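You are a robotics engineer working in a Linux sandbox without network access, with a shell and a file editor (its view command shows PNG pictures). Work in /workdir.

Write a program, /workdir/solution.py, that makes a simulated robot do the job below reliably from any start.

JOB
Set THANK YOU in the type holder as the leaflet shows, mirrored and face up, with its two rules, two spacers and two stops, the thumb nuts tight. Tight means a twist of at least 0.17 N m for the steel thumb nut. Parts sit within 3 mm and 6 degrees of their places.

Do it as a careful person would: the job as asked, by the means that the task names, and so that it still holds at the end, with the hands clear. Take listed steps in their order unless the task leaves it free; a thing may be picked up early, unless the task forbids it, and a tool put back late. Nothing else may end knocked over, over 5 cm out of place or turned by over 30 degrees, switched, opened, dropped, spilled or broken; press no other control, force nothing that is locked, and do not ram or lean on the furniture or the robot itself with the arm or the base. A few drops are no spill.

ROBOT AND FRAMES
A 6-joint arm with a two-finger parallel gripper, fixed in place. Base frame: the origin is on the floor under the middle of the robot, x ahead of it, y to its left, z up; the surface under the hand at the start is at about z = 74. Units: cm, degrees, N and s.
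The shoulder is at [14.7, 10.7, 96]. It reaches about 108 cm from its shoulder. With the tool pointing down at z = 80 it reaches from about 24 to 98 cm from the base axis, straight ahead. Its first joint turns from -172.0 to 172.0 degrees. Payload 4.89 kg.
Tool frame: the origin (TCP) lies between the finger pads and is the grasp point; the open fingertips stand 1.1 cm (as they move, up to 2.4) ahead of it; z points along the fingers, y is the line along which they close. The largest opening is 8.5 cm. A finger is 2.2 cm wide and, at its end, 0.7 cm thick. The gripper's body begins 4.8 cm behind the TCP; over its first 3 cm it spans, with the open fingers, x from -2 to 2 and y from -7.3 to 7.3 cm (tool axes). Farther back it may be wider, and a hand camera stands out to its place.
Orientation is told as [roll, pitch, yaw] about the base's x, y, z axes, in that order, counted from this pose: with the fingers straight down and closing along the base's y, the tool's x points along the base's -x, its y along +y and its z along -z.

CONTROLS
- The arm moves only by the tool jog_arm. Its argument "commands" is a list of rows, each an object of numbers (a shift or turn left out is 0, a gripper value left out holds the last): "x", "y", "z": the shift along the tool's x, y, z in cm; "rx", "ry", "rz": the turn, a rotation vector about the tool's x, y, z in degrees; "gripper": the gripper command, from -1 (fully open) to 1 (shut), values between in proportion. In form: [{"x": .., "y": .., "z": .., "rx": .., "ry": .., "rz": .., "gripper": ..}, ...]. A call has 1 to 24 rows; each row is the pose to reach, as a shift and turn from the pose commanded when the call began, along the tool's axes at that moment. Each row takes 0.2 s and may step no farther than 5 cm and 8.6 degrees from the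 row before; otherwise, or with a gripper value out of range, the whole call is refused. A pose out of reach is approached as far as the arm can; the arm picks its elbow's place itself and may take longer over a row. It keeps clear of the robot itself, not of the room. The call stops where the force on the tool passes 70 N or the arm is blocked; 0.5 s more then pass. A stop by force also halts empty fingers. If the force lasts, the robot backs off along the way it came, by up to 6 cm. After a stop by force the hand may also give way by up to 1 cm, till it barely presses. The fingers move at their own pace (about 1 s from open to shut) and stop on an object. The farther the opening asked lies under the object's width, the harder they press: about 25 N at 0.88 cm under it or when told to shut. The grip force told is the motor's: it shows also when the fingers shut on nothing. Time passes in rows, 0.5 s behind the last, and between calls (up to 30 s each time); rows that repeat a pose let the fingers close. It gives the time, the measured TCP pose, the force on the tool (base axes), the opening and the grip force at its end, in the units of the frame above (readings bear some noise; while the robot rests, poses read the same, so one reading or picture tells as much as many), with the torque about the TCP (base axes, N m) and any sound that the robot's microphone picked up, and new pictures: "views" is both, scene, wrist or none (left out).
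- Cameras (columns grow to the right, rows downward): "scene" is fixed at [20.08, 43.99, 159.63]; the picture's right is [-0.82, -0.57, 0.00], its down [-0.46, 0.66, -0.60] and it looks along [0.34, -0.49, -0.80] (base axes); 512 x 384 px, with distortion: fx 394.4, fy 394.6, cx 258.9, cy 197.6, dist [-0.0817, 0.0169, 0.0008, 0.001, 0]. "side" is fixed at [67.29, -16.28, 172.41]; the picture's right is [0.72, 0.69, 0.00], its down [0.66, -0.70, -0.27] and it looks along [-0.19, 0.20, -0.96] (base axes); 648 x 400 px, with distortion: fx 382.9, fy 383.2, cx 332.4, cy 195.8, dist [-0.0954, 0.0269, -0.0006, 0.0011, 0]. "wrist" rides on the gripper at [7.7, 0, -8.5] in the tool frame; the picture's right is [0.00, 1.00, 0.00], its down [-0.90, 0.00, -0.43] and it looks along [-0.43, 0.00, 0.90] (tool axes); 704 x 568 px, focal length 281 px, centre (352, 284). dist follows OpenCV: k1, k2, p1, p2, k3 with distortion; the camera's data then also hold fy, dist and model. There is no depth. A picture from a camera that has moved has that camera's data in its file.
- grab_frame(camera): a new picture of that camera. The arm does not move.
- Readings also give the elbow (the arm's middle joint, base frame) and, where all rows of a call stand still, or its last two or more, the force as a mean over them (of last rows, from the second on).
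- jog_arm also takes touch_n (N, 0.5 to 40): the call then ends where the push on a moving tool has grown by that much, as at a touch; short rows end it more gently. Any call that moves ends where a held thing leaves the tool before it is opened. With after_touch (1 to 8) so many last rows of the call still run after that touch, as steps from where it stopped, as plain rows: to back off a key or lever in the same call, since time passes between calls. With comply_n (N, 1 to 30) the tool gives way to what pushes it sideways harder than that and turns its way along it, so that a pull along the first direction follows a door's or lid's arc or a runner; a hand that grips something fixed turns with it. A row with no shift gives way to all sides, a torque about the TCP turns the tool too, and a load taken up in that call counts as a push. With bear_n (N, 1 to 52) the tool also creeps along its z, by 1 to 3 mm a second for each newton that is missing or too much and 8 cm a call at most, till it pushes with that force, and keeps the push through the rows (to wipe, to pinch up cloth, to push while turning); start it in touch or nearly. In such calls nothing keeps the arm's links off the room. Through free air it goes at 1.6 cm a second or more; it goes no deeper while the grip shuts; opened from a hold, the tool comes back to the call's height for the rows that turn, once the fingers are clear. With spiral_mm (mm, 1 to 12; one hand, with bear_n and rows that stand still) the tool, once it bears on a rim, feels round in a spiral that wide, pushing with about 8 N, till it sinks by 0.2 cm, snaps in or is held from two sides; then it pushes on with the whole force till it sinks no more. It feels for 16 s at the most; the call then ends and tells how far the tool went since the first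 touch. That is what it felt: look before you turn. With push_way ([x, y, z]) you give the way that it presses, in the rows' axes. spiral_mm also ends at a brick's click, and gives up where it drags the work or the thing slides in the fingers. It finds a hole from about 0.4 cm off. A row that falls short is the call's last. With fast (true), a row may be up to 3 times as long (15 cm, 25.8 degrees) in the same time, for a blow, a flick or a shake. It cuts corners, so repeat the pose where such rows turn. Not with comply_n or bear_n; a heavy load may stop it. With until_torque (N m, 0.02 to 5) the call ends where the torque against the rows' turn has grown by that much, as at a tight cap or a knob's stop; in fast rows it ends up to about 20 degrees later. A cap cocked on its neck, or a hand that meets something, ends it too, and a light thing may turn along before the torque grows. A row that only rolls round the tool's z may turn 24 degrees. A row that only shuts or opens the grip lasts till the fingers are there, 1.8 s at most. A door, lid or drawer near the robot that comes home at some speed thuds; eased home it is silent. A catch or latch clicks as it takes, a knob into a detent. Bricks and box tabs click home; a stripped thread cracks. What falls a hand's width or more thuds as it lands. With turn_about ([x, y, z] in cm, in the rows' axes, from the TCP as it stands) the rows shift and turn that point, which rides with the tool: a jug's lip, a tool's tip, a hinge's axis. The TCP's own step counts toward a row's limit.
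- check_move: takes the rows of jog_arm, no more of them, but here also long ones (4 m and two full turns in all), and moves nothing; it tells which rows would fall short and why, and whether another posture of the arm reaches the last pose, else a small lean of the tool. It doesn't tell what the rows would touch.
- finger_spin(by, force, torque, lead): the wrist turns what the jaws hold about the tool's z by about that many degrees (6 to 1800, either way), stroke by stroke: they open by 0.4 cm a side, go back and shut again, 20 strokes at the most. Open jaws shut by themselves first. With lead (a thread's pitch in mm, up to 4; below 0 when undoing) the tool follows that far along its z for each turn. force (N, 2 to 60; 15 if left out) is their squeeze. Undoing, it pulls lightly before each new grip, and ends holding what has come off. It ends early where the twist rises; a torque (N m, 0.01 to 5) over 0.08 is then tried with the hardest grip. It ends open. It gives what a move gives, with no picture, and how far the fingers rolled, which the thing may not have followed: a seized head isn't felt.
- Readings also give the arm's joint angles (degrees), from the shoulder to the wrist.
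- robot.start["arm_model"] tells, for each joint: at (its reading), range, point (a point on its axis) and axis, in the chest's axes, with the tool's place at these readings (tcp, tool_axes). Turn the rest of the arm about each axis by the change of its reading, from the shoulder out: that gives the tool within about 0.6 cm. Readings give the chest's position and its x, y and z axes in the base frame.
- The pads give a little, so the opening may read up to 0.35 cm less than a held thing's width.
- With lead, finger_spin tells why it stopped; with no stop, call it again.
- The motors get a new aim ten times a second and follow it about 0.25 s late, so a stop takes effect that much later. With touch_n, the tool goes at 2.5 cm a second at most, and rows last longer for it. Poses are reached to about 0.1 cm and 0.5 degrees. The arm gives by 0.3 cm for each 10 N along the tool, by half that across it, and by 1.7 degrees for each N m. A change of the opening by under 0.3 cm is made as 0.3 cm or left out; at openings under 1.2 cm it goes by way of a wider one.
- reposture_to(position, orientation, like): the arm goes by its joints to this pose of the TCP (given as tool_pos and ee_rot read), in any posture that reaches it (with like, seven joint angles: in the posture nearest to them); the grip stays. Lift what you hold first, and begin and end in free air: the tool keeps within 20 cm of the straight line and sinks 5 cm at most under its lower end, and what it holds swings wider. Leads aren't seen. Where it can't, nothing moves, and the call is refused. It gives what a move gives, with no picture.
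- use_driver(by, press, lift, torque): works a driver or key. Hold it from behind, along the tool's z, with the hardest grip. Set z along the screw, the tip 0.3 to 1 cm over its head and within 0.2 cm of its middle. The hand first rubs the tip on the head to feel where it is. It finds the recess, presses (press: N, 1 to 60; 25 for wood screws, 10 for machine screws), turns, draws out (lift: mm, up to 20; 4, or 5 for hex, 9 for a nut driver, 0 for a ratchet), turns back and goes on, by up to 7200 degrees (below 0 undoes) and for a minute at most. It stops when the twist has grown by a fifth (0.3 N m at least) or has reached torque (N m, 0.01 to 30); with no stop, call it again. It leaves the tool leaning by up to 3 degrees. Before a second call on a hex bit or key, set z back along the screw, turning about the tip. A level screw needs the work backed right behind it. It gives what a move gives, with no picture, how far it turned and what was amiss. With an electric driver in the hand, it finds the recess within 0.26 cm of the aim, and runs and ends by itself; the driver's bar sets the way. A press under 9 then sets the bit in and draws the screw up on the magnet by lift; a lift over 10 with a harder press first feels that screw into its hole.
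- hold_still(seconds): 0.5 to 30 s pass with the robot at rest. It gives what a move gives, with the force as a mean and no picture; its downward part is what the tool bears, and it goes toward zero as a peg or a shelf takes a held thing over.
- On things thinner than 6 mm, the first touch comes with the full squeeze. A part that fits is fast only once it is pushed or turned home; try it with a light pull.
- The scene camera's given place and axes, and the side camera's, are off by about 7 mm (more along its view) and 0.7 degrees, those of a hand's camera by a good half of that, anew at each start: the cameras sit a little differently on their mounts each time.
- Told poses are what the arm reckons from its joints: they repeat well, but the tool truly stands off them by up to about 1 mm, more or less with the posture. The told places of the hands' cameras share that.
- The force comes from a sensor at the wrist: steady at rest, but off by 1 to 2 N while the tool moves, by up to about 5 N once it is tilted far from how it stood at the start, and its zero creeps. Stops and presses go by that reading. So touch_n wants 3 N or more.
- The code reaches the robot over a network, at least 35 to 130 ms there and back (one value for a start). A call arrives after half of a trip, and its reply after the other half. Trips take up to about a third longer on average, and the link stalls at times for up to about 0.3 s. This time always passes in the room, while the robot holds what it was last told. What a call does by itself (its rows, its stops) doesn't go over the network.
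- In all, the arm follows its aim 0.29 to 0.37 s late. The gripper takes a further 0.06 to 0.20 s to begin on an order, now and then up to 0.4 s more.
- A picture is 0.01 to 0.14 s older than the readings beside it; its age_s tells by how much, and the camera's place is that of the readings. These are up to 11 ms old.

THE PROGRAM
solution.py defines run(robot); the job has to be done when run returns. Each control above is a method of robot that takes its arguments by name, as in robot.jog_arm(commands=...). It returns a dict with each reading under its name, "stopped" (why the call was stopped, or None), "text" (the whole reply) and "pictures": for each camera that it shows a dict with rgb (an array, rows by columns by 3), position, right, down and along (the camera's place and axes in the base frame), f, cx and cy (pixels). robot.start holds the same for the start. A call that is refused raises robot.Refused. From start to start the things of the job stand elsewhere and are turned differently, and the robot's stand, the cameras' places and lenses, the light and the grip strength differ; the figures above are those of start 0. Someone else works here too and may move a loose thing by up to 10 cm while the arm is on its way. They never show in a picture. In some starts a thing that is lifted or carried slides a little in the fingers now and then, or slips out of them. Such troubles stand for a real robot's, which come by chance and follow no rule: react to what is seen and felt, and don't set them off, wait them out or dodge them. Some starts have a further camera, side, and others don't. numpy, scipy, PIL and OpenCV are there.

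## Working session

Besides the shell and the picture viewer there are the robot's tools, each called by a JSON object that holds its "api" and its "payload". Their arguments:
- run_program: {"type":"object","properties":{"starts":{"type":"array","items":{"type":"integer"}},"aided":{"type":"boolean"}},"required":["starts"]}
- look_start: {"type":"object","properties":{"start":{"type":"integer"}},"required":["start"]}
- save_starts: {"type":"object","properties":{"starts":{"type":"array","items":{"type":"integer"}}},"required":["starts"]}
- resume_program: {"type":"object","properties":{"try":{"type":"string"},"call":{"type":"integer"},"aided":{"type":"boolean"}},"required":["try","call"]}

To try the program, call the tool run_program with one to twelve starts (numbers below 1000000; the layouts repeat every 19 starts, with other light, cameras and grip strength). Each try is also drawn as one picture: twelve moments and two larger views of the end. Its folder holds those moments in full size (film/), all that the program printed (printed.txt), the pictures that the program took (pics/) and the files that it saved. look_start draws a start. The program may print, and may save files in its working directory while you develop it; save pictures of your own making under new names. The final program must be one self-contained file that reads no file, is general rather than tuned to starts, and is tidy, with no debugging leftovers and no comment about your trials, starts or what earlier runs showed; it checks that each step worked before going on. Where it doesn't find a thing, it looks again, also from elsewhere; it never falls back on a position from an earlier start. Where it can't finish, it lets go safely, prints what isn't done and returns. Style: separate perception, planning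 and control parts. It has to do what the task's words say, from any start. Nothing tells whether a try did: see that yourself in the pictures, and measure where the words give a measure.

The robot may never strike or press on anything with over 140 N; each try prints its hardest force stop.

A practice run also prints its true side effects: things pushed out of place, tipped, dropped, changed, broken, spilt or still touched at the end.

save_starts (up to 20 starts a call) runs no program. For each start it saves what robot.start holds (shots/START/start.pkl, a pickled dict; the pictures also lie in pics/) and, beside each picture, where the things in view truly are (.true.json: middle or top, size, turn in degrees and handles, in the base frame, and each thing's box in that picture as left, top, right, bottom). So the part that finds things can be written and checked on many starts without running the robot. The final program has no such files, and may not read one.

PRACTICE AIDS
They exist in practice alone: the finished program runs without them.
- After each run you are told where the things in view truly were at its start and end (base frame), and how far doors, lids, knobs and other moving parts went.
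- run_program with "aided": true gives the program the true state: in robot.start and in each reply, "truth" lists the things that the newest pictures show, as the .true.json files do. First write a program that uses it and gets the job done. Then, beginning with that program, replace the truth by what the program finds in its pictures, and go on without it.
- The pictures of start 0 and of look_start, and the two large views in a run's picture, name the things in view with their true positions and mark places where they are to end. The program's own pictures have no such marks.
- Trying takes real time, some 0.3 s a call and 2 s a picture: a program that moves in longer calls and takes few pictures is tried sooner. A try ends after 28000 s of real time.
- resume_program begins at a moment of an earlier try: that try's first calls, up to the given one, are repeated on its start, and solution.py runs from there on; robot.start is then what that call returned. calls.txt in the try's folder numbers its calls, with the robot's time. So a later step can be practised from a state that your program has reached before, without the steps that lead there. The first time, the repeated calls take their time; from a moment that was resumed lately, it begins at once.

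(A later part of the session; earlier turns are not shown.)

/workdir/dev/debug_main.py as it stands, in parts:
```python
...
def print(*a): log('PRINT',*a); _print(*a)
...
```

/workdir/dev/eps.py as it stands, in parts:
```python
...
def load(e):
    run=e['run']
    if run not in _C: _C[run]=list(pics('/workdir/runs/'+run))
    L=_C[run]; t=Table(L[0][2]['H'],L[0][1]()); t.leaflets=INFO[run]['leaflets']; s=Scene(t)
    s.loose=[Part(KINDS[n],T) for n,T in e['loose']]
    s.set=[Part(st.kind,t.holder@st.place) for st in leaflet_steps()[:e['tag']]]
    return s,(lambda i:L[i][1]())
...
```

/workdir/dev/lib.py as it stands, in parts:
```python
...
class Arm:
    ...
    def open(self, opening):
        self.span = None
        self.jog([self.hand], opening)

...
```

{"api": "run_program", "payload": {"starts": [44,45,46,47,48,49,50,51,52,53]}}

```text
start 44: the program ran to its end; ended at 960 s after 336 calls; force stops 0; side effects: none; picture: runs/032_start44/film.png
truly, at the start (base frame, cm): brass letter t middle [71.4, 14.4, 75.2], turned 65.0 degrees; brass letter h middle [79.2, 15.6, 75.2], turned 58.0 degrees; brass letter a middle [57.7, 1.7, 75.2], turned -166.0 degrees; brass letter n middle [53.3, -1.0, 75.2], turned -4.0 degrees; brass letter k middle [80.0, 6.5, 75.2], turned -40.0 degrees; blank spacer middle [69.7, -36.7, 75.0], turned 150.0 degrees; brass letter y middle [63.7, 29.1, 75.2], turned -64.0 degrees; brass letter o middle [77.2, -21.3, 75.2], turned -138.0 degrees; brass letter u middle [86.8, 20.7, 75.2], turned -62.0 degrees; blank spacer middle [70.0, -23.2, 75.0], turned -41.0 degrees; brass rule middle [57.4, -17.3, 75.2], turned 90.0 degrees; line stop middle [87.8, -34.1, 75.0], turned 4.0 degrees; brass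 rule middle [71.7, -47.5, 75.2], turned 159.0 degrees; line stop middle [75.1, -30.8, 75.0], turned -114.0 degrees; steel thumb nut middle [86.2, -49.7, 74.6], turned 136.0 degrees; steel thumb nut middle [69.1, -29.1, 74.6], turned -51.0 degrees
truly, at the end (base frame, cm): brass letter t middle [74.3, -15.7, 75.8], turned -90.0 degrees; brass letter h middle [74.3, -13.8, 75.8], turned 90.0 degrees; brass letter a middle [74.3, -11.7, 75.8], turned -90.0 degrees; brass letter n middle [74.3, -9.5, 75.8], turned -90.0 degrees; brass letter k middle [74.3, -7.5, 75.8], turned -90.0 degrees; blank spacer middle [69.7, -7.6, 75.6], turned 90.0 degrees; brass letter y middle [69.7, -13.6, 75.8], turned -90.0 degrees; brass letter o middle [69.7, -11.5, 75.8], turned -90.0 degrees; brass letter u middle [69.7, -9.5, 75.8], turned -90.0 degrees; blank spacer middle [69.7, -15.6, 75.6], turned -90.0 degrees; brass rule middle [78.3, -11.5, 75.8], turned 90.0 degrees; line stop middle [69.7, -3.5, 75.6], turned -90.0 degrees; brass rule middle [65.8, -11.6, 75.8], turned 90.0 degrees; line stop middle [74.3, -3.5, 75.6], turned -90.0 degrees; steel thumb nut middle [69.7, -1.7, 76.1], turned 174.0 degrees; steel thumb nut middle [74.3, -1.7, 76.1], turned -44.0 degrees
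Y of line 2: the fingers missed the Y
THANK YOU is set.

start 45: the program ran to its end; ended at 881 s after 308 calls; force stops 0; side effects: none; picture: runs/032_start45/film.png
truly, at the start (base frame, cm): brass letter t middle [50.0, 14.0, 75.2], turned 31.0 degrees; brass letter h middle [56.6, 6.1, 75.2], turned -159.0 degrees; brass letter a middle [47.8, -8.3, 75.2], turned -176.0 degrees; brass letter n middle [42.4, -8.0, 75.2], turned -131.0 degrees; brass letter k middle [51.4, 7.0, 75.2], turned 120.0 degrees; blank spacer middle [61.0, -39.1, 75.0], turned -85.0 degrees; brass letter y middle [69.9, -22.7, 75.2], turned 92.0 degrees; brass letter o middle [68.9, 20.1, 75.2], turned 144.0 degrees; brass letter u middle [55.3, 14.8, 75.2], turned -109.0 degrees; blank spacer middle [50.1, -16.1, 75.0], turned -76.0 degrees; brass rule middle [39.1, -21.0, 75.2], turned -179.0 degrees; line stop middle [62.8, -28.5, 75.0], turned 73.0 degrees; brass rule middle [50.8, -31.2, 75.2], turned 164.0 degrees; line stop middle [71.6, -40.7, 75.0], turned -86.0 degrees; steel thumb nut middle [61.7, -44.8, 74.6], turned -5.0 degrees; steel thumb nut middle [70.6, -32.8, 74.6], turned -160.0 degrees
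truly, at the end (base frame, cm): brass letter t middle [64.3, -15.7, 75.8], turned -90.0 degrees; brass letter h middle [64.3, -13.8, 75.8], turned -90.0 degrees; brass letter a middle [64.3, -11.7, 75.8], turned -90.0 degrees; brass letter n middle [64.3, -9.5, 75.8], turned 90.0 degrees; brass letter k middle [64.3, -7.5, 75.8], turned -90.0 degrees; blank spacer middle [59.7, -7.5, 75.6], turned -90.0 degrees; brass letter y middle [59.7, -13.6, 75.8], turned -90.0 degrees; brass letter o middle [59.7, -11.5, 75.8], turned 90.0 degrees; brass letter u middle [59.7, -9.4, 75.8], turned -90.0 degrees; blank spacer middle [59.7, -15.6, 75.6], turned -90.0 degrees; brass rule middle [55.8, -11.5, 75.8], turned -90.0 degrees; line stop middle [64.3, -3.5, 75.6], turned -90.0 degrees; brass rule middle [68.3, -11.5, 75.8], turned 90.0 degrees; line stop middle [59.7, -3.5, 75.6], turned -90.0 degrees; steel thumb nut middle [59.7, -1.7, 76.1], turned -61.0 degrees; steel thumb nut middle [64.3, -1.7, 76.1], turned -153.0 degrees
N of line 1: the fingers missed the N
THANK YOU is set.

start 46: the program ran to its end; ended at 875 s after 319 calls; force stops 0; side effects: none; picture: runs/032_start46/film.png
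truly, at the start (base frame, cm): brass letter t middle [66.0, -23.2, 75.2], turned -2.0 degrees; brass letter h middle [70.6, 13.3, 75.2], turned 55.0 degrees; brass letter a middle [68.4, 7.0, 75.2], turned -107.0 degrees; brass letter n middle [80.1, 28.1, 75.2], turned 90.0 degrees; brass letter k middle [92.6, 17.7, 75.2], turned 24.0 degrees; blank spacer middle [84.8, -34.5, 75.0], turned -42.0 degrees; brass letter y middle [70.8, 22.1, 75.2], turned -146.0 degrees; brass letter o middle [58.2, 12.4, 75.2], turned 180.0 degrees; brass letter u middle [61.4, -24.3, 75.2], turned 129.0 degrees; blank spacer middle [94.3, -45.0, 75.0], turned -128.0 degrees; brass rule middle [72.4, -38.3, 75.2], turned 12.0 degrees; line stop middle [75.0, -29.9, 75.0], turned -3.0 degrees; brass rule middle [55.9, 4.0, 75.2], turned -124.0 degrees; line stop middle [51.7, -15.0, 75.0], turned -159.0 degrees; steel thumb nut middle [82.5, -25.8, 74.6], turned -132.0 degrees; steel thumb nut middle [84.3, -16.8, 74.6], turned 98.0 degrees
truly, at the end (base frame, cm): brass letter t middle [74.3, -15.7, 75.8], turned -90.0 degrees; brass letter h middle [74.3, -13.8, 75.8], turned 90.0 degrees; brass letter a middle [74.3, -11.7, 75.8], turned -90.0 degrees; brass letter n middle [74.3, -9.5, 75.8], turned 90.0 degrees; brass letter k middle [74.3, -7.5, 75.8], turned -90.0 degrees; blank spacer middle [69.7, -15.6, 75.6], turned -90.0 degrees; brass letter y middle [69.7, -13.6, 75.8], turned -90.0 degrees; brass letter o middle [69.7, -11.5, 75.8], turned 90.0 degrees; brass letter u middle [69.7, -9.5, 75.8], turned -90.0 degrees; blank spacer middle [69.7, -7.6, 75.6], turned -90.0 degrees; brass rule middle [65.7, -11.5, 75.8], turned 90.0 degrees; line stop middle [69.7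, -3.5, 75.6], turned -90.0 degrees; brass rule middle [78.3, -11.5, 75.8], turned 90.0 degrees; line stop middle [74.3, -3.5, 75.6], turned -90.0 degrees; steel thumb nut middle [69.7, -1.7, 76.1], turned -174.0 degrees; steel thumb nut middle [74.3, -1.7, 76.1], turned 33.0 degrees
THANK YOU is set.

start 47: the program ran to its end; ended at 905 s after 333 calls; force stops 0; side effects: none; picture: runs/032_start47/film.png
truly, at the start (base frame, cm): brass letter t middle [69.4, 33.4, 75.2], turned -71.0 degrees; brass letter h middle [51.8, 13.6, 75.2], turned -172.0 degrees; brass letter a middle [45.9, 4.3, 75.2], turned 109.0 degrees; brass letter n middle [58.6, 17.7, 75.2], turned -30.0 degrees; brass letter k middle [38.5, 15.4, 75.2], turned 150.0 degrees; blank spacer middle [55.5, -34.8, 75.0], turned 59.0 degrees; brass letter y middle [40.7, 9.1, 75.2], turned 11.0 degrees; brass letter o middle [52.2, -11.9, 75.2], turned 16.0 degrees; brass letter u middle [57.8, 24.2, 75.2], turned -76.0 degrees; blank spacer middle [67.7, -35.2, 75.0], turned 105.0 degrees; brass rule middle [40.3, -11.8, 75.2], turned 141.0 degrees; line stop middle [46.8, -2.0, 75.0], turned -57.0 degrees; brass rule middle [89.2, -36.0, 75.2], turned -57.0 degrees; line stop middle [64.2, -20.8, 75.0], turned 49.0 degrees; steel thumb nut middle [80.5, -30.5, 74.6], turned 108.0 degrees; steel thumb nut middle [47.1, -33.3, 74.6], turned -53.0 degrees
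truly, at the end (base frame, cm): brass letter t middle [64.3, -5.7, 75.8], turned -90.0 degrees; brass letter h middle [64.3, -3.8, 75.8], turned 90.0 degrees; brass letter a middle [64.3, -1.7, 75.8], turned -90.0 degrees; brass letter n middle [64.3, 0.5, 75.8], turned -90.0 degrees; brass letter k middle [64.3, 2.5, 75.8], turned -90.0 degrees; blank spacer middle [59.7, -5.6, 75.6], turned 90.0 degrees; brass letter y middle [59.7, -3.6, 75.8], turned -90.0 degrees; brass letter o middle [59.7, -1.5, 75.8], turned 90.0 degrees; brass letter u middle [59.7, 0.5, 75.8], turned -90.0 degrees; blank spacer middle [59.7, 2.4, 75.6], turned 90.0 degrees; brass rule middle [68.3, -1.5, 75.8], turned 90.0 degrees; line stop middle [64.3, 6.4, 75.6], turned -90.0 degrees; brass rule middle [55.7, -1.6, 75.8], turned -90.0 degrees; line stop middle [59.7, 6.5, 75.6], turned -90.0 degrees; steel thumb nut middle [64.3, 8.3, 76.1], turned 105.0 degrees; steel thumb nut middle [59.7, 8.3, 76.1], turned -122.0 degrees
H of line 1: the part slipped out of the fingers
H of line 1: the part slipped out of the fingers
THANK YOU is set.

start 48: the program ran to its end; ended at 870 s after 322 calls; force stops 0; side effects: none; picture: runs/032_start48/film.png
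truly, at the start (base frame, cm): brass letter t middle [67.1, 13.1, 75.2], turned 18.0 degrees; brass letter h middle [60.8, -12.9, 75.2], turned -113.0 degrees; brass letter a middle [57.2, 39.1, 75.2], turned 136.0 degrees; brass letter n middle [59.4, 17.8, 75.2], turned 11.0 degrees; brass letter k middle [38.1, 23.6, 75.2], turned -19.0 degrees; blank spacer middle [56.8, -22.4, 75.0], turned 153.0 degrees; brass letter y middle [65.9, 26.9, 75.2], turned -163.0 degrees; brass letter o middle [50.5, 18.3, 75.2], turned 118.0 degrees; brass letter u middle [73.3, 5.8, 75.2], turned -63.0 degrees; blank spacer middle [51.2, -10.1, 75.0], turned -32.0 degrees; brass rule middle [76.1, -25.0, 75.2], turned 151.0 degrees; line stop middle [72.6, 12.2, 75.0], turned 90.0 degrees; brass rule middle [38.2, -18.6, 75.2], turned -56.0 degrees; line stop middle [46.7, 6.7, 75.0], turned -92.0 degrees; steel thumb nut middle [70.1, -36.8, 74.6], turned 29.0 degrees; steel thumb nut middle [51.8, -19.0, 74.6], turned 38.0 degrees
truly, at the end (base frame, cm): brass letter t middle [64.3, -5.7, 75.8], turned -90.0 degrees; brass letter h middle [64.3, -3.8, 75.8], turned -90.0 degrees; brass letter a middle [64.3, -1.7, 75.8], turned -90.0 degrees; brass letter n middle [64.3, 0.5, 75.8], turned -90.0 degrees; brass letter k middle [64.3, 2.5, 75.8], turned -90.0 degrees; blank spacer middle [59.7, 2.4, 75.6], turned 90.0 degrees; brass letter y middle [59.7, -3.6, 75.8], turned -90.0 degrees; brass letter o middle [59.7, -1.5, 75.8], turned -90.0 degrees; brass letter u middle [59.7, 0.5, 75.8], turned -90.0 degrees; blank spacer middle [59.7, -5.6, 75.6], turned -90.0 degrees; brass rule middle [68.3, -1.5, 75.8], turned 90.0 degrees; line stop middle [64.3, 6.4, 75.6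], turned -90.0 degrees; brass rule middle [55.8, -1.6, 75.8], turned -90.0 degrees; line stop middle [59.7, 6.4, 75.6], turned -90.0 degrees; steel thumb nut middle [59.7, 8.3, 76.1], turned 3.0 degrees; steel thumb nut middle [64.3, 8.3, 76.1], turned 40.0 degrees
A of line 1: the fingers missed the A
THANK YOU is set.

start 49: the program ran to its end; ended at 898 s after 332 calls; force stops 0; side effects: none; picture: runs/032_start49/film.png
truly, at the start (base frame, cm): brass letter t middle [68.3, 23.2, 75.2], turned -67.0 degrees; brass letter h middle [82.1, 20.8, 75.2], turned 69.0 degrees; brass letter a middle [57.3, 12.2, 75.2], turned 41.0 degrees; brass letter n middle [58.9, 6.1, 75.2], turned 48.0 degrees; brass letter k middle [64.0, 29.6, 75.2], turned 101.0 degrees; blank spacer middle [49.1, 8.1, 75.0], turned -161.0 degrees; brass letter y middle [50.1, 18.5, 75.2], turned -81.0 degrees; brass letter o middle [65.8, -9.5, 75.2], turned -131.0 degrees; brass letter u middle [59.4, 21.4, 75.2], turned -32.0 degrees; blank spacer middle [61.1, -4.8, 75.0], turned 114.0 degrees; brass rule middle [56.2, -21.7, 75.2], turned 103.0 degrees; line stop middle [85.3, -28.7, 75.0], turned 161.0 degrees; brass rule middle [81.0, -8.8, 75.2], turned 59.0 degrees; line stop middle [91.1, -21.9, 75.0], turned 117.0 degrees; steel thumb nut middle [60.6, 1.0, 74.6], turned -77.0 degrees; steel thumb nut middle [83.5, 12.0, 74.6], turned -71.0 degrees
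truly, at the end (base frame, cm): brass letter t middle [74.3, -0.7, 75.8], turned -90.0 degrees; brass letter h middle [74.3, 1.2, 75.8], turned -90.0 degrees; brass letter a middle [74.3, 3.3, 75.8], turned -90.0 degrees; brass letter n middle [74.3, 5.5, 75.8], turned 90.0 degrees; brass letter k middle [74.3, 7.5, 75.8], turned -90.0 degrees; blank spacer middle [69.7, 7.4, 75.6], turned -90.0 degrees; brass letter y middle [69.7, 1.4, 75.8], turned -90.0 degrees; brass letter o middle [69.7, 3.5, 75.8], turned -90.0 degrees; brass letter u middle [69.7, 5.5, 75.8], turned -90.0 degrees; blank spacer middle [69.7, -0.6, 75.6], turned 90.0 degrees; brass rule middle [65.7, 3.4, 75.8], turned 90.0 degrees; line stop middle [69.7, 11.5, 75.6], turned -90.0 degrees; brass rule middle [78.2, 3.4, 75.8], turned 90.0 degrees; line stop middle [74.3, 11.5, 75.6], turned -90.0 degrees; steel thumb nut middle [69.7, 13.3, 76.1], turned -136.0 degrees; steel thumb nut middle [74.3, 13.3, 76.1], turned -127.0 degrees
H of line 1: the fingers missed the H
THANK YOU is set.

start 50: the program ran to its end; ended at 936 s after 313 calls; force stops 0; side effects: none; picture: runs/032_start50/film.png
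truly, at the start (base frame, cm): brass letter t middle [53.9, 13.8, 75.2], turned -117.0 degrees; brass letter h middle [82.3, 41.4, 75.2], turned -168.0 degrees; brass letter a middle [61.5, 21.9, 75.2], turned 112.0 degrees; brass letter n middle [52.7, 20.6, 75.2], turned 29.0 degrees; brass letter k middle [55.1, 27.6, 75.2], turned -55.0 degrees; blank spacer middle [40.5, -9.2, 75.0], turned 107.0 degrees; brass letter y middle [76.5, 6.0, 75.2], turned -76.0 degrees; brass letter o middle [57.9, 40.5, 75.2], turned 65.0 degrees; brass letter u middle [73.1, 31.8, 75.2], turned -119.0 degrees; blank spacer middle [59.7, -25.4, 75.0], turned -71.0 degrees; brass rule middle [54.6, -11.4, 75.2], turned -85.0 degrees; line stop middle [76.8, -28.0, 75.0], turned 87.0 degrees; brass rule middle [43.3, 4.9, 75.2], turned 11.0 degrees; line stop middle [75.5, -10.4, 75.0], turned -48.0 degrees; steel thumb nut middle [68.0, -8.0, 74.6], turned -116.0 degrees; steel thumb nut middle [68.9, -19.8, 74.6], turned -107.0 degrees
truly, at the end (base frame, cm): brass letter t middle [69.3, -0.7, 75.8], turned -90.0 degrees; brass letter h middle [69.3, 1.2, 75.8], turned 90.0 degrees; brass letter a middle [69.3, 3.3, 75.8], turned -90.0 degrees; brass letter n middle [69.3, 5.5, 75.8], turned 90.0 degrees; brass letter k middle [69.3, 7.5, 75.8], turned -90.0 degrees; blank spacer middle [64.7, -0.6, 75.6], turned 90.0 degrees; brass letter y middle [64.7, 1.4, 75.8], turned -90.0 degrees; brass letter o middle [64.7, 3.5, 75.8], turned 90.0 degrees; brass letter u middle [64.7, 5.6, 75.8], turned -90.0 degrees; blank spacer middle [64.7, 7.5, 75.6], turned -90.0 degrees; brass rule middle [73.2, 3.5, 75.8], turned -90.0 degrees; line stop middle [64.7, 11.5, 75.6],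 turned -90.0 degrees; brass rule middle [60.7, 3.4, 75.8], turned 90.0 degrees; line stop middle [69.3, 11.5, 75.6], turned -90.0 degrees; steel thumb nut middle [69.3, 13.3, 76.1], turned -111.0 degrees; steel thumb nut middle [64.7, 13.3, 76.1], turned -72.0 degrees
O of line 2: the fingers missed the O
THANK YOU is set.

start 51: the program ran to its end; ended at 915 s after 324 calls; force stops 0; side effects: none; picture: runs/032_start51/film.png
truly, at the start (base frame, cm): brass letter t middle [78.8, 36.0, 75.2], turned 57.0 degrees; brass letter h middle [74.4, 30.6, 75.2], turned -113.0 degrees; brass letter a middle [52.0, 12.0, 75.2], turned 147.0 degrees; brass letter n middle [54.5, 21.9, 75.2], turned 81.0 degrees; brass letter k middle [60.8, 17.9, 75.2], turned 113.0 degrees; blank spacer middle [82.1, 11.9, 75.0], turned 64.0 degrees; brass letter y middle [87.7, 41.8, 75.2], turned 139.0 degrees; brass letter o middle [55.6, 2.9, 75.2], turned 148.0 degrees; brass letter u middle [81.1, 42.5, 75.2], turned 136.0 degrees; blank spacer middle [57.6, 9.3, 75.0], turned -132.0 degrees; brass rule middle [81.5, -11.1, 75.2], turned 93.0 degrees; line stop middle [91.9, -24.3, 75.0], turned 171.0 degrees; brass rule middle [70.5, -6.6, 75.2], turned -178.0 degrees; line stop middle [66.8, -11.9, 75.0], turned 14.0 degrees; steel thumb nut middle [56.7, -17.7, 74.6], turned -71.0 degrees; steel thumb nut middle [72.1, -22.5, 74.6], turned -2.0 degrees
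truly, at the end (base frame, cm): brass letter t middle [74.3, -0.7, 75.8], turned -90.0 degrees; brass letter h middle [74.3, 1.2, 75.8], turned -90.0 degrees; brass letter a middle [74.3, 3.3, 75.8], turned -90.0 degrees; brass letter n middle [74.3, 5.5, 75.8], turned 90.0 degrees; brass letter k middle [74.3, 7.5, 75.8], turned -90.0 degrees; blank spacer middle [69.7, -0.6, 75.6], turned 90.0 degrees; brass letter y middle [69.7, 1.4, 75.8], turned -90.0 degrees; brass letter o middle [69.7, 3.5, 75.8], turned 90.0 degrees; brass letter u middle [69.7, 5.5, 75.8], turned -90.0 degrees; blank spacer middle [69.7, 7.4, 75.6], turned -90.0 degrees; brass rule middle [65.7, 3.4, 75.8], turned 90.0 degrees; line stop middle [69.7, 11.5, 75.6], turned -90.0 degrees; brass rule middle [78.2, 3.4, 75.8], turned 90.0 degrees; line stop middle [74.3, 11.5, 75.6], turned -90.0 degrees; steel thumb nut middle [74.3, 13.3, 76.1], turned -66.0 degrees; steel thumb nut middle [69.7, 13.3, 76.1], turned -42.0 degrees
THANK YOU is set.

start 52: the program ran to its end; ended at 872 s after 329 calls; force stops 0; side effects: none; picture: runs/032_start52/film.png
truly, at the start (base frame, cm): brass letter t middle [47.9, -9.1, 75.2], turned -60.0 degrees; brass letter h middle [47.9, 2.3, 75.2], turned -125.0 degrees; brass letter a middle [72.2, 17.5, 75.2], turned -91.0 degrees; brass letter n middle [54.9, -8.3, 75.2], turned -56.0 degrees; brass letter k middle [75.9, 28.2, 75.2], turned -54.0 degrees; blank spacer middle [71.8, -22.7, 75.0], turned -71.0 degrees; brass letter y middle [52.8, 5.8, 75.2], turned 126.0 degrees; brass letter o middle [76.7, 1.3, 75.2], turned -85.0 degrees; brass letter u middle [62.6, 9.3, 75.2], turned -106.0 degrees; blank spacer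 middle [64.8, -24.4, 75.0], turned 45.0 degrees; brass rule middle [61.4, -47.9, 75.2], turned 31.0 degrees; line stop middle [44.7, -24.9, 75.0], turned -169.0 degrees; brass rule middle [73.8, -32.4, 75.2], turned 25.0 degrees; line stop middle [56.6, -27.2, 75.0], turned -166.0 degrees; steel thumb nut middle [76.5, -17.7, 74.6], turned -154.0 degrees; steel thumb nut middle [87.3, -46.4, 74.6], turned 103.0 degrees
truly, at the end (base frame, cm): brass letter t middle [69.3, -15.7, 75.8], turned -90.0 degrees; brass letter h middle [69.3, -13.8, 75.8], turned -90.0 degrees; brass letter a middle [69.3, -11.7, 75.8], turned -90.0 degrees; brass letter n middle [69.3, -9.5, 75.8], turned -90.0 degrees; brass letter k middle [69.3, -7.5, 75.8], turned -90.0 degrees; blank spacer middle [64.7, -15.6, 75.6], turned -90.0 degrees; brass letter y middle [64.7, -13.6, 75.8], turned -90.0 degrees; brass letter o middle [64.7, -11.5, 75.8], turned -90.0 degrees; brass letter u middle [64.7, -9.5, 75.8], turned -90.0 degrees; blank spacer middle [64.7, -7.6, 75.6], turned 90.0 degrees; brass rule middle [60.7, -11.6, 75.8], turned 90.0 degrees; line stop middle [64.7, -3.6, 75.6], turned -90.0 degrees; brass rule middle [73.2, -11.5, 75.8], turned -90.0 degrees; line stop middle [69.3, -3.5, 75.6], turned -90.0 degrees; steel thumb nut middle [69.3, -1.7, 76.1], turned 148.0 degrees; steel thumb nut middle [64.7, -1.7, 76.1], turned 137.0 degrees
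THANK YOU is set.

start 53: the program ran to its end; ended at 865 s after 313 calls; force stops 0; side effects: none; picture: runs/032_start53/film.png
truly, at the start (base frame, cm): brass letter t middle [20.6, 87.8, 75.2], turned 23.0 degrees; brass letter h middle [27.5, 83.0, 75.2], turned -62.0 degrees; brass letter a middle [17.0, 74.4, 75.2], turned -155.0 degrees; brass letter n middle [26.1, 68.5, 75.2], turned -152.0 degrees; brass letter k middle [29.0, 89.2, 75.2], turned -77.0 degrees; blank spacer middle [41.6, 48.5, 75.0], turned 167.0 degrees; brass letter y middle [36.0, 82.5, 75.2], turned 160.0 degrees; brass letter o middle [28.2, 72.4, 75.2], turned -128.0 degrees; brass letter u middle [54.9, 62.5, 75.2], turned -115.0 degrees; blank spacer middle [71.7, 54.2, 75.0], turned 91.0 degrees; brass rule middle [31.6, 57.2, 75.2], turned -108.0 degrees; line stop middle [61.9, 59.6, 75.0], turned -136.0 degrees; brass rule middle [44.4, 54.6, 75.2], turned 124.0 degrees; line stop middle [72.3, 45.8, 75.0], turned 16.0 degrees; steel thumb nut middle [55.4, 51.7, 74.6], turned 117.0 degrees; steel thumb nut middle [28.3, 47.1, 74.6], turned -18.0 degrees
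truly, at the end (base frame, cm): brass letter t middle [49.5, 69.7, 75.8], turned -45.0 degrees; brass letter h middle [48.2, 71.0, 75.8], turned -45.0 degrees; brass letter a middle [46.7, 72.6, 75.8], turned -45.0 degrees; brass letter n middle [45.1, 74.1, 75.8], turned 135.0 degrees; brass letter k middle [43.7, 75.5, 75.8], turned -45.0 degrees; blank spacer middle [46.2, 66.5, 75.6], turned 135.0 degrees; brass letter y middle [44.8, 67.9, 75.8], turned -45.0 degrees; brass letter o middle [43.3, 69.4, 75.8], turned -45.0 degrees; brass letter u middle [41.8, 70.9, 75.8], turned -45.0 degrees; blank spacer middle [40.5, 72.2, 75.6], turned 135.0 degrees; brass rule middle [40.5, 66.6, 75.8], turned -45.0 degrees; line stop middle [40.9, 78.3, 75.6], turned -45.0 degrees; brass rule middle [49.4, 75.5, 75.8], turned 135.0 degrees; line stop middle [37.6, 75.1, 75.6], turned -45.0 degrees; steel thumb nut middle [39.6, 79.6, 76.1], turned 124.0 degrees; steel thumb nut middle [36.3, 76.4, 76.1], turned -53.0 degrees
THANK YOU is set.
```

```bash
cd /workdir; cmp solution.py runs/031_start34/solution.py && cmp solution.py runs/032_start53/solution.py && echo same; cat runs/03[12]_*/printed.txt | sed 's/^[^:]*: //; s/the fingers missed.*/missed/; s/the fingers touched.*/touched/' | sort | uniq -c; grep -l slipped runs/03[12]_*/printed.txt | wc -l
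python - <<'E'
import glob,cv2,numpy as np
T=[]
for r in sorted(glob.glob('runs/03[12]_*')):
    f=sorted(glob.glob(r+'/pics/*_wrist.png'),key=lambda f:int(f.split('/')[-1].split('_')[0]))[-1]
    im=cv2.imread(f)[60:400,230:640]; im=cv2.resize(im,(328,272)); cv2.putText(im,r[-2:],(4,20),0,0.7,(0,255,255),2); T.append(im)
cv2.imwrite('/tmp/ends.png',np.vstack([np.hstack(T[i:i+5]) for i in range(0,20,5)]))
E
for s in 031_start43 032_start45 032_start48 032_start49; do echo $s; grep -n grab runs/$s/calls.txt | sed -n 14,30p | awk '{printf "%s ",$1}'; echo; done; ls runs/031_start43/pics | head -30 | tr '\n' ' '
```

```text
same
     20 THANK YOU is set.
      9 missed
     17 the part slipped out of the fingers
      2 touched
8
031_start43
28:28 34:34 40:40 42:42 48:48 54:54 56:56 63:63 65:65 72:72 78:78 80:80 86:86 92:92 94:94 100:100 106:106 
032_start45
28:28 34:34 41:41 43:43 49:49 55:55 57:57 63:63 69:69 71:71 78:78 80:80 86:86 92:92 95:95 102:102 108:108 
032_start48
28:28 34:34 42:42 44:44 50:50 56:56 59:59 66:66 68:68 70:70 72:72 74:74 76:76 79:79 86:86 92:92 94:94 
032_start49
28:28 34:34 41:41 43:43 50:50 52:52 63:63 65:65 71:71 77:77 79:79 85:85 91:91 93:93 99:99 106:106 109:109 
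000_scene.json 000_scene.png 000_side.json 000_side.png 000_wrist.json 000_wrist.png 002_wrist.json 002_wrist.png 005_wrist.json 005_wrist.png 007_wrist.json 007_wrist.png 010_wrist.json 010_wrist.png 012_wrist.json 012_wrist.png 015_wrist.json 015_wrist.png 017_wrist.json 017_wrist.png 019_wrist.json 019_wrist.png 022_wrist.json 022_wrist.png 024_wrist.json 024_wrist.png 027_wrist.json 027_wrist.png 029_wrist.json 029_wrist.png 
```

View /tmp/ends.png

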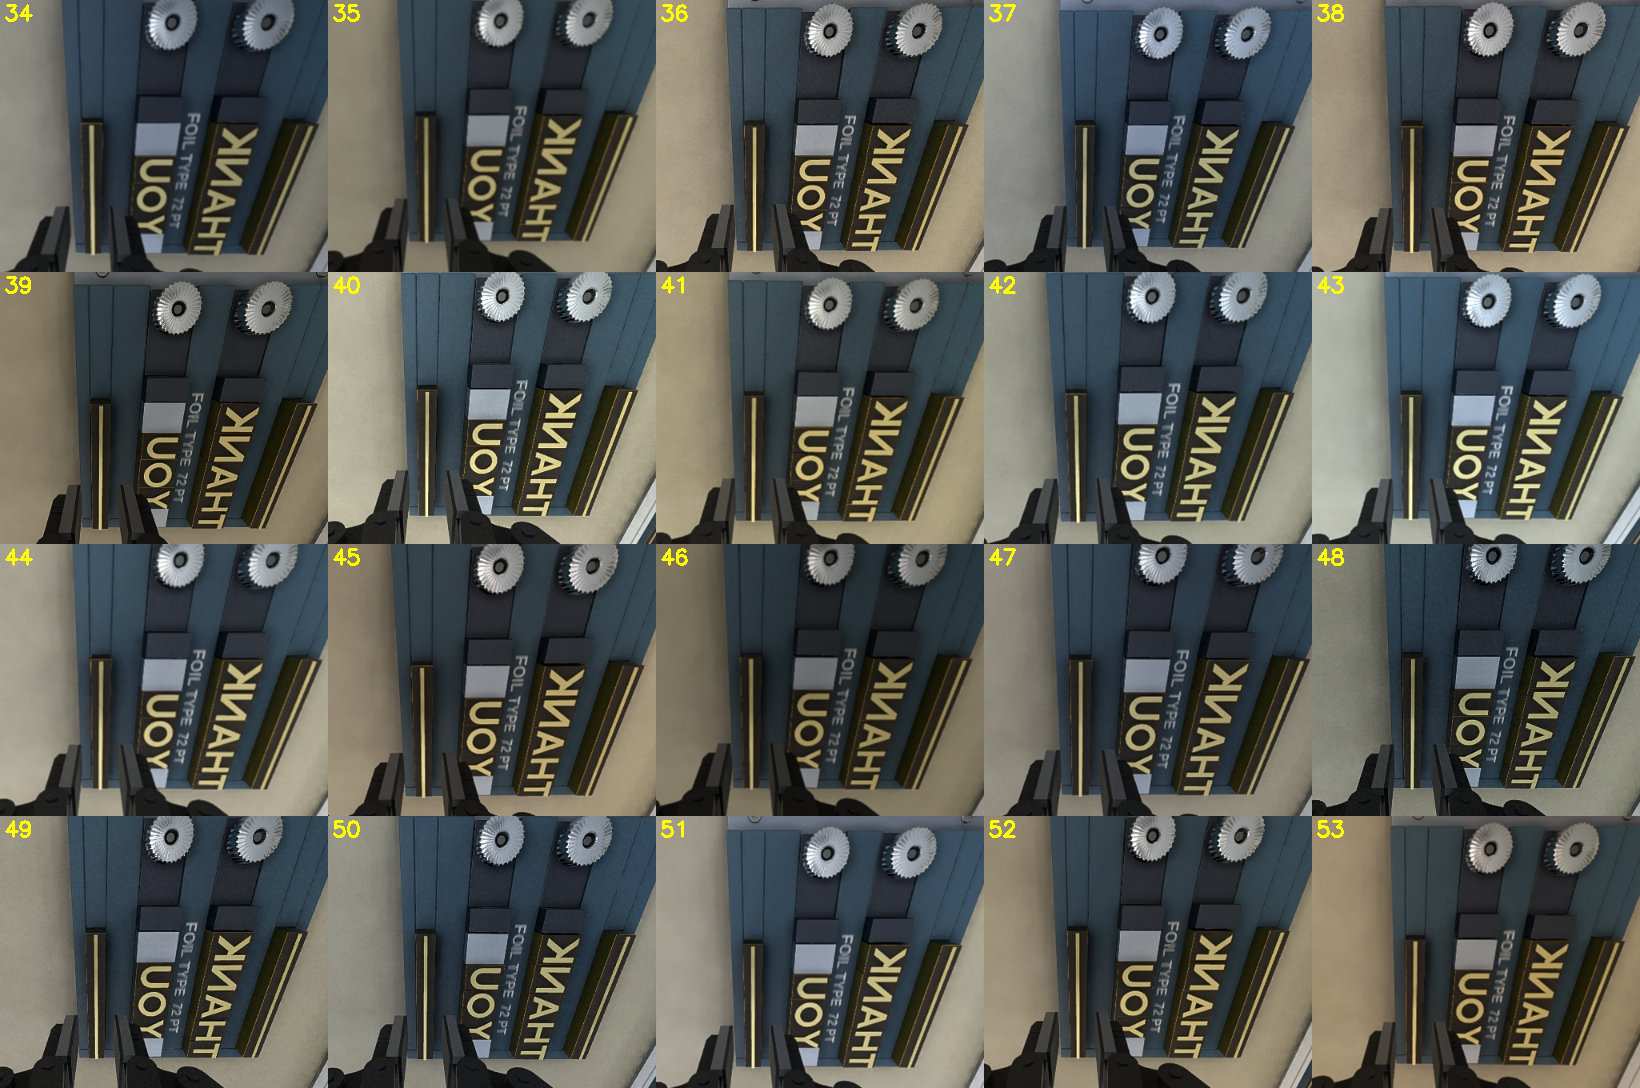

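```bash
cd /workdir; sed -n 50,68p runs/032_start49/calls.txt | tr '\n' ';'; python - <<'E'
import cv2,numpy as np,json
r='runs/032_start49/pics/'
ims=[cv2.imread(r+f'{n:03d}_wrist.png') for n in (52,63,65)]
for n in (52,63,65): print(n,json.load(open(r+f'{n:03d}_wrist.json'))['position'])
cv2.imwrite('/tmp/v.png',cv2.resize(np.hstack(ims),None,fx=0.75,fy=0.75))
E
```

```text
50 85.0 s grab_frame;51 86.9 s jog_arm;52 87.0 s grab_frame;53 88.3 s jog_arm;54 91.1 s jog_arm;55 92.6 s jog_arm;56 94.2 s jog_arm;57 96.3 s jog_arm;58 101.5 s jog_arm;59 102.6 s jog_arm;60 104.0 s jog_arm;61 105.3 s jog_arm;62 106.9 s jog_arm;63 106.9 s grab_frame;64 110.0 s jog_arm;65 110.1 s grab_frame;66 111.4 s jog_arm;67 114.4 s jog_arm;68 115.9 s jog_arm;[ WARN:0@0.014] global loadsave.cpp:275 findDecoder imread_('runs/032_start49/pics/052_wrist.png'): can't open/read file: check file path/integrity
[ WARN:0@0.014] global loadsave.cpp:275 findDecoder imread_('runs/032_start49/pics/063_wrist.png'): can't open/read file: check file path/integrity
[ WARN:0@0.014] global loadsave.cpp:275 findDecoder imread_('runs/032_start49/pics/065_wrist.png'): can't open/read file: check file path/integrity
Traceback (most recent call last):
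  File "<stdin>", line 4, in <module>
FileNotFoundError: [Errno 2] No such file or directory: 'runs/032_start49/pics/052_wrist.json'
```

View /tmp/v.png

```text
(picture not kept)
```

```bash
cd /workdir; python - <<'E'
import cv2,numpy as np,json,glob
fs=sorted(glob.glob('runs/032_start49/pics/*_wrist.png'))[17:22]
for f in fs: print(f,json.load(open(f[:-3]+'json'))['position'])
cv2.imwrite('/tmp/miss.png',cv2.resize(np.hstack([cv2.imread(f) for f in fs[:4]]),None,fx=0.6,fy=0.6))
E
```

```text
runs/032_start49/pics/053_wrist.png [84.92, 28.06, 93.89]
runs/032_start49/pics/062_wrist.png [82.15, 20.8, 96.92]
runs/032_start49/pics/064_wrist.png [78.69, 32.34, 93.11]
runs/032_start49/pics/079_wrist.png [76.03, 30.86, 96.9]
runs/032_start49/pics/081_wrist.png [73.08, 23.65, 93.92]
```

View /tmp/miss.png

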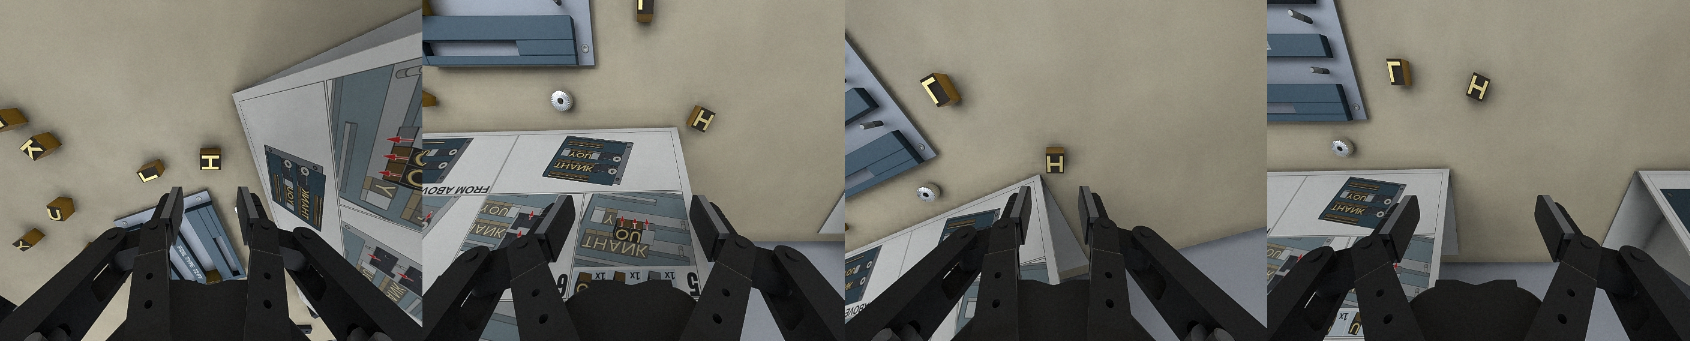

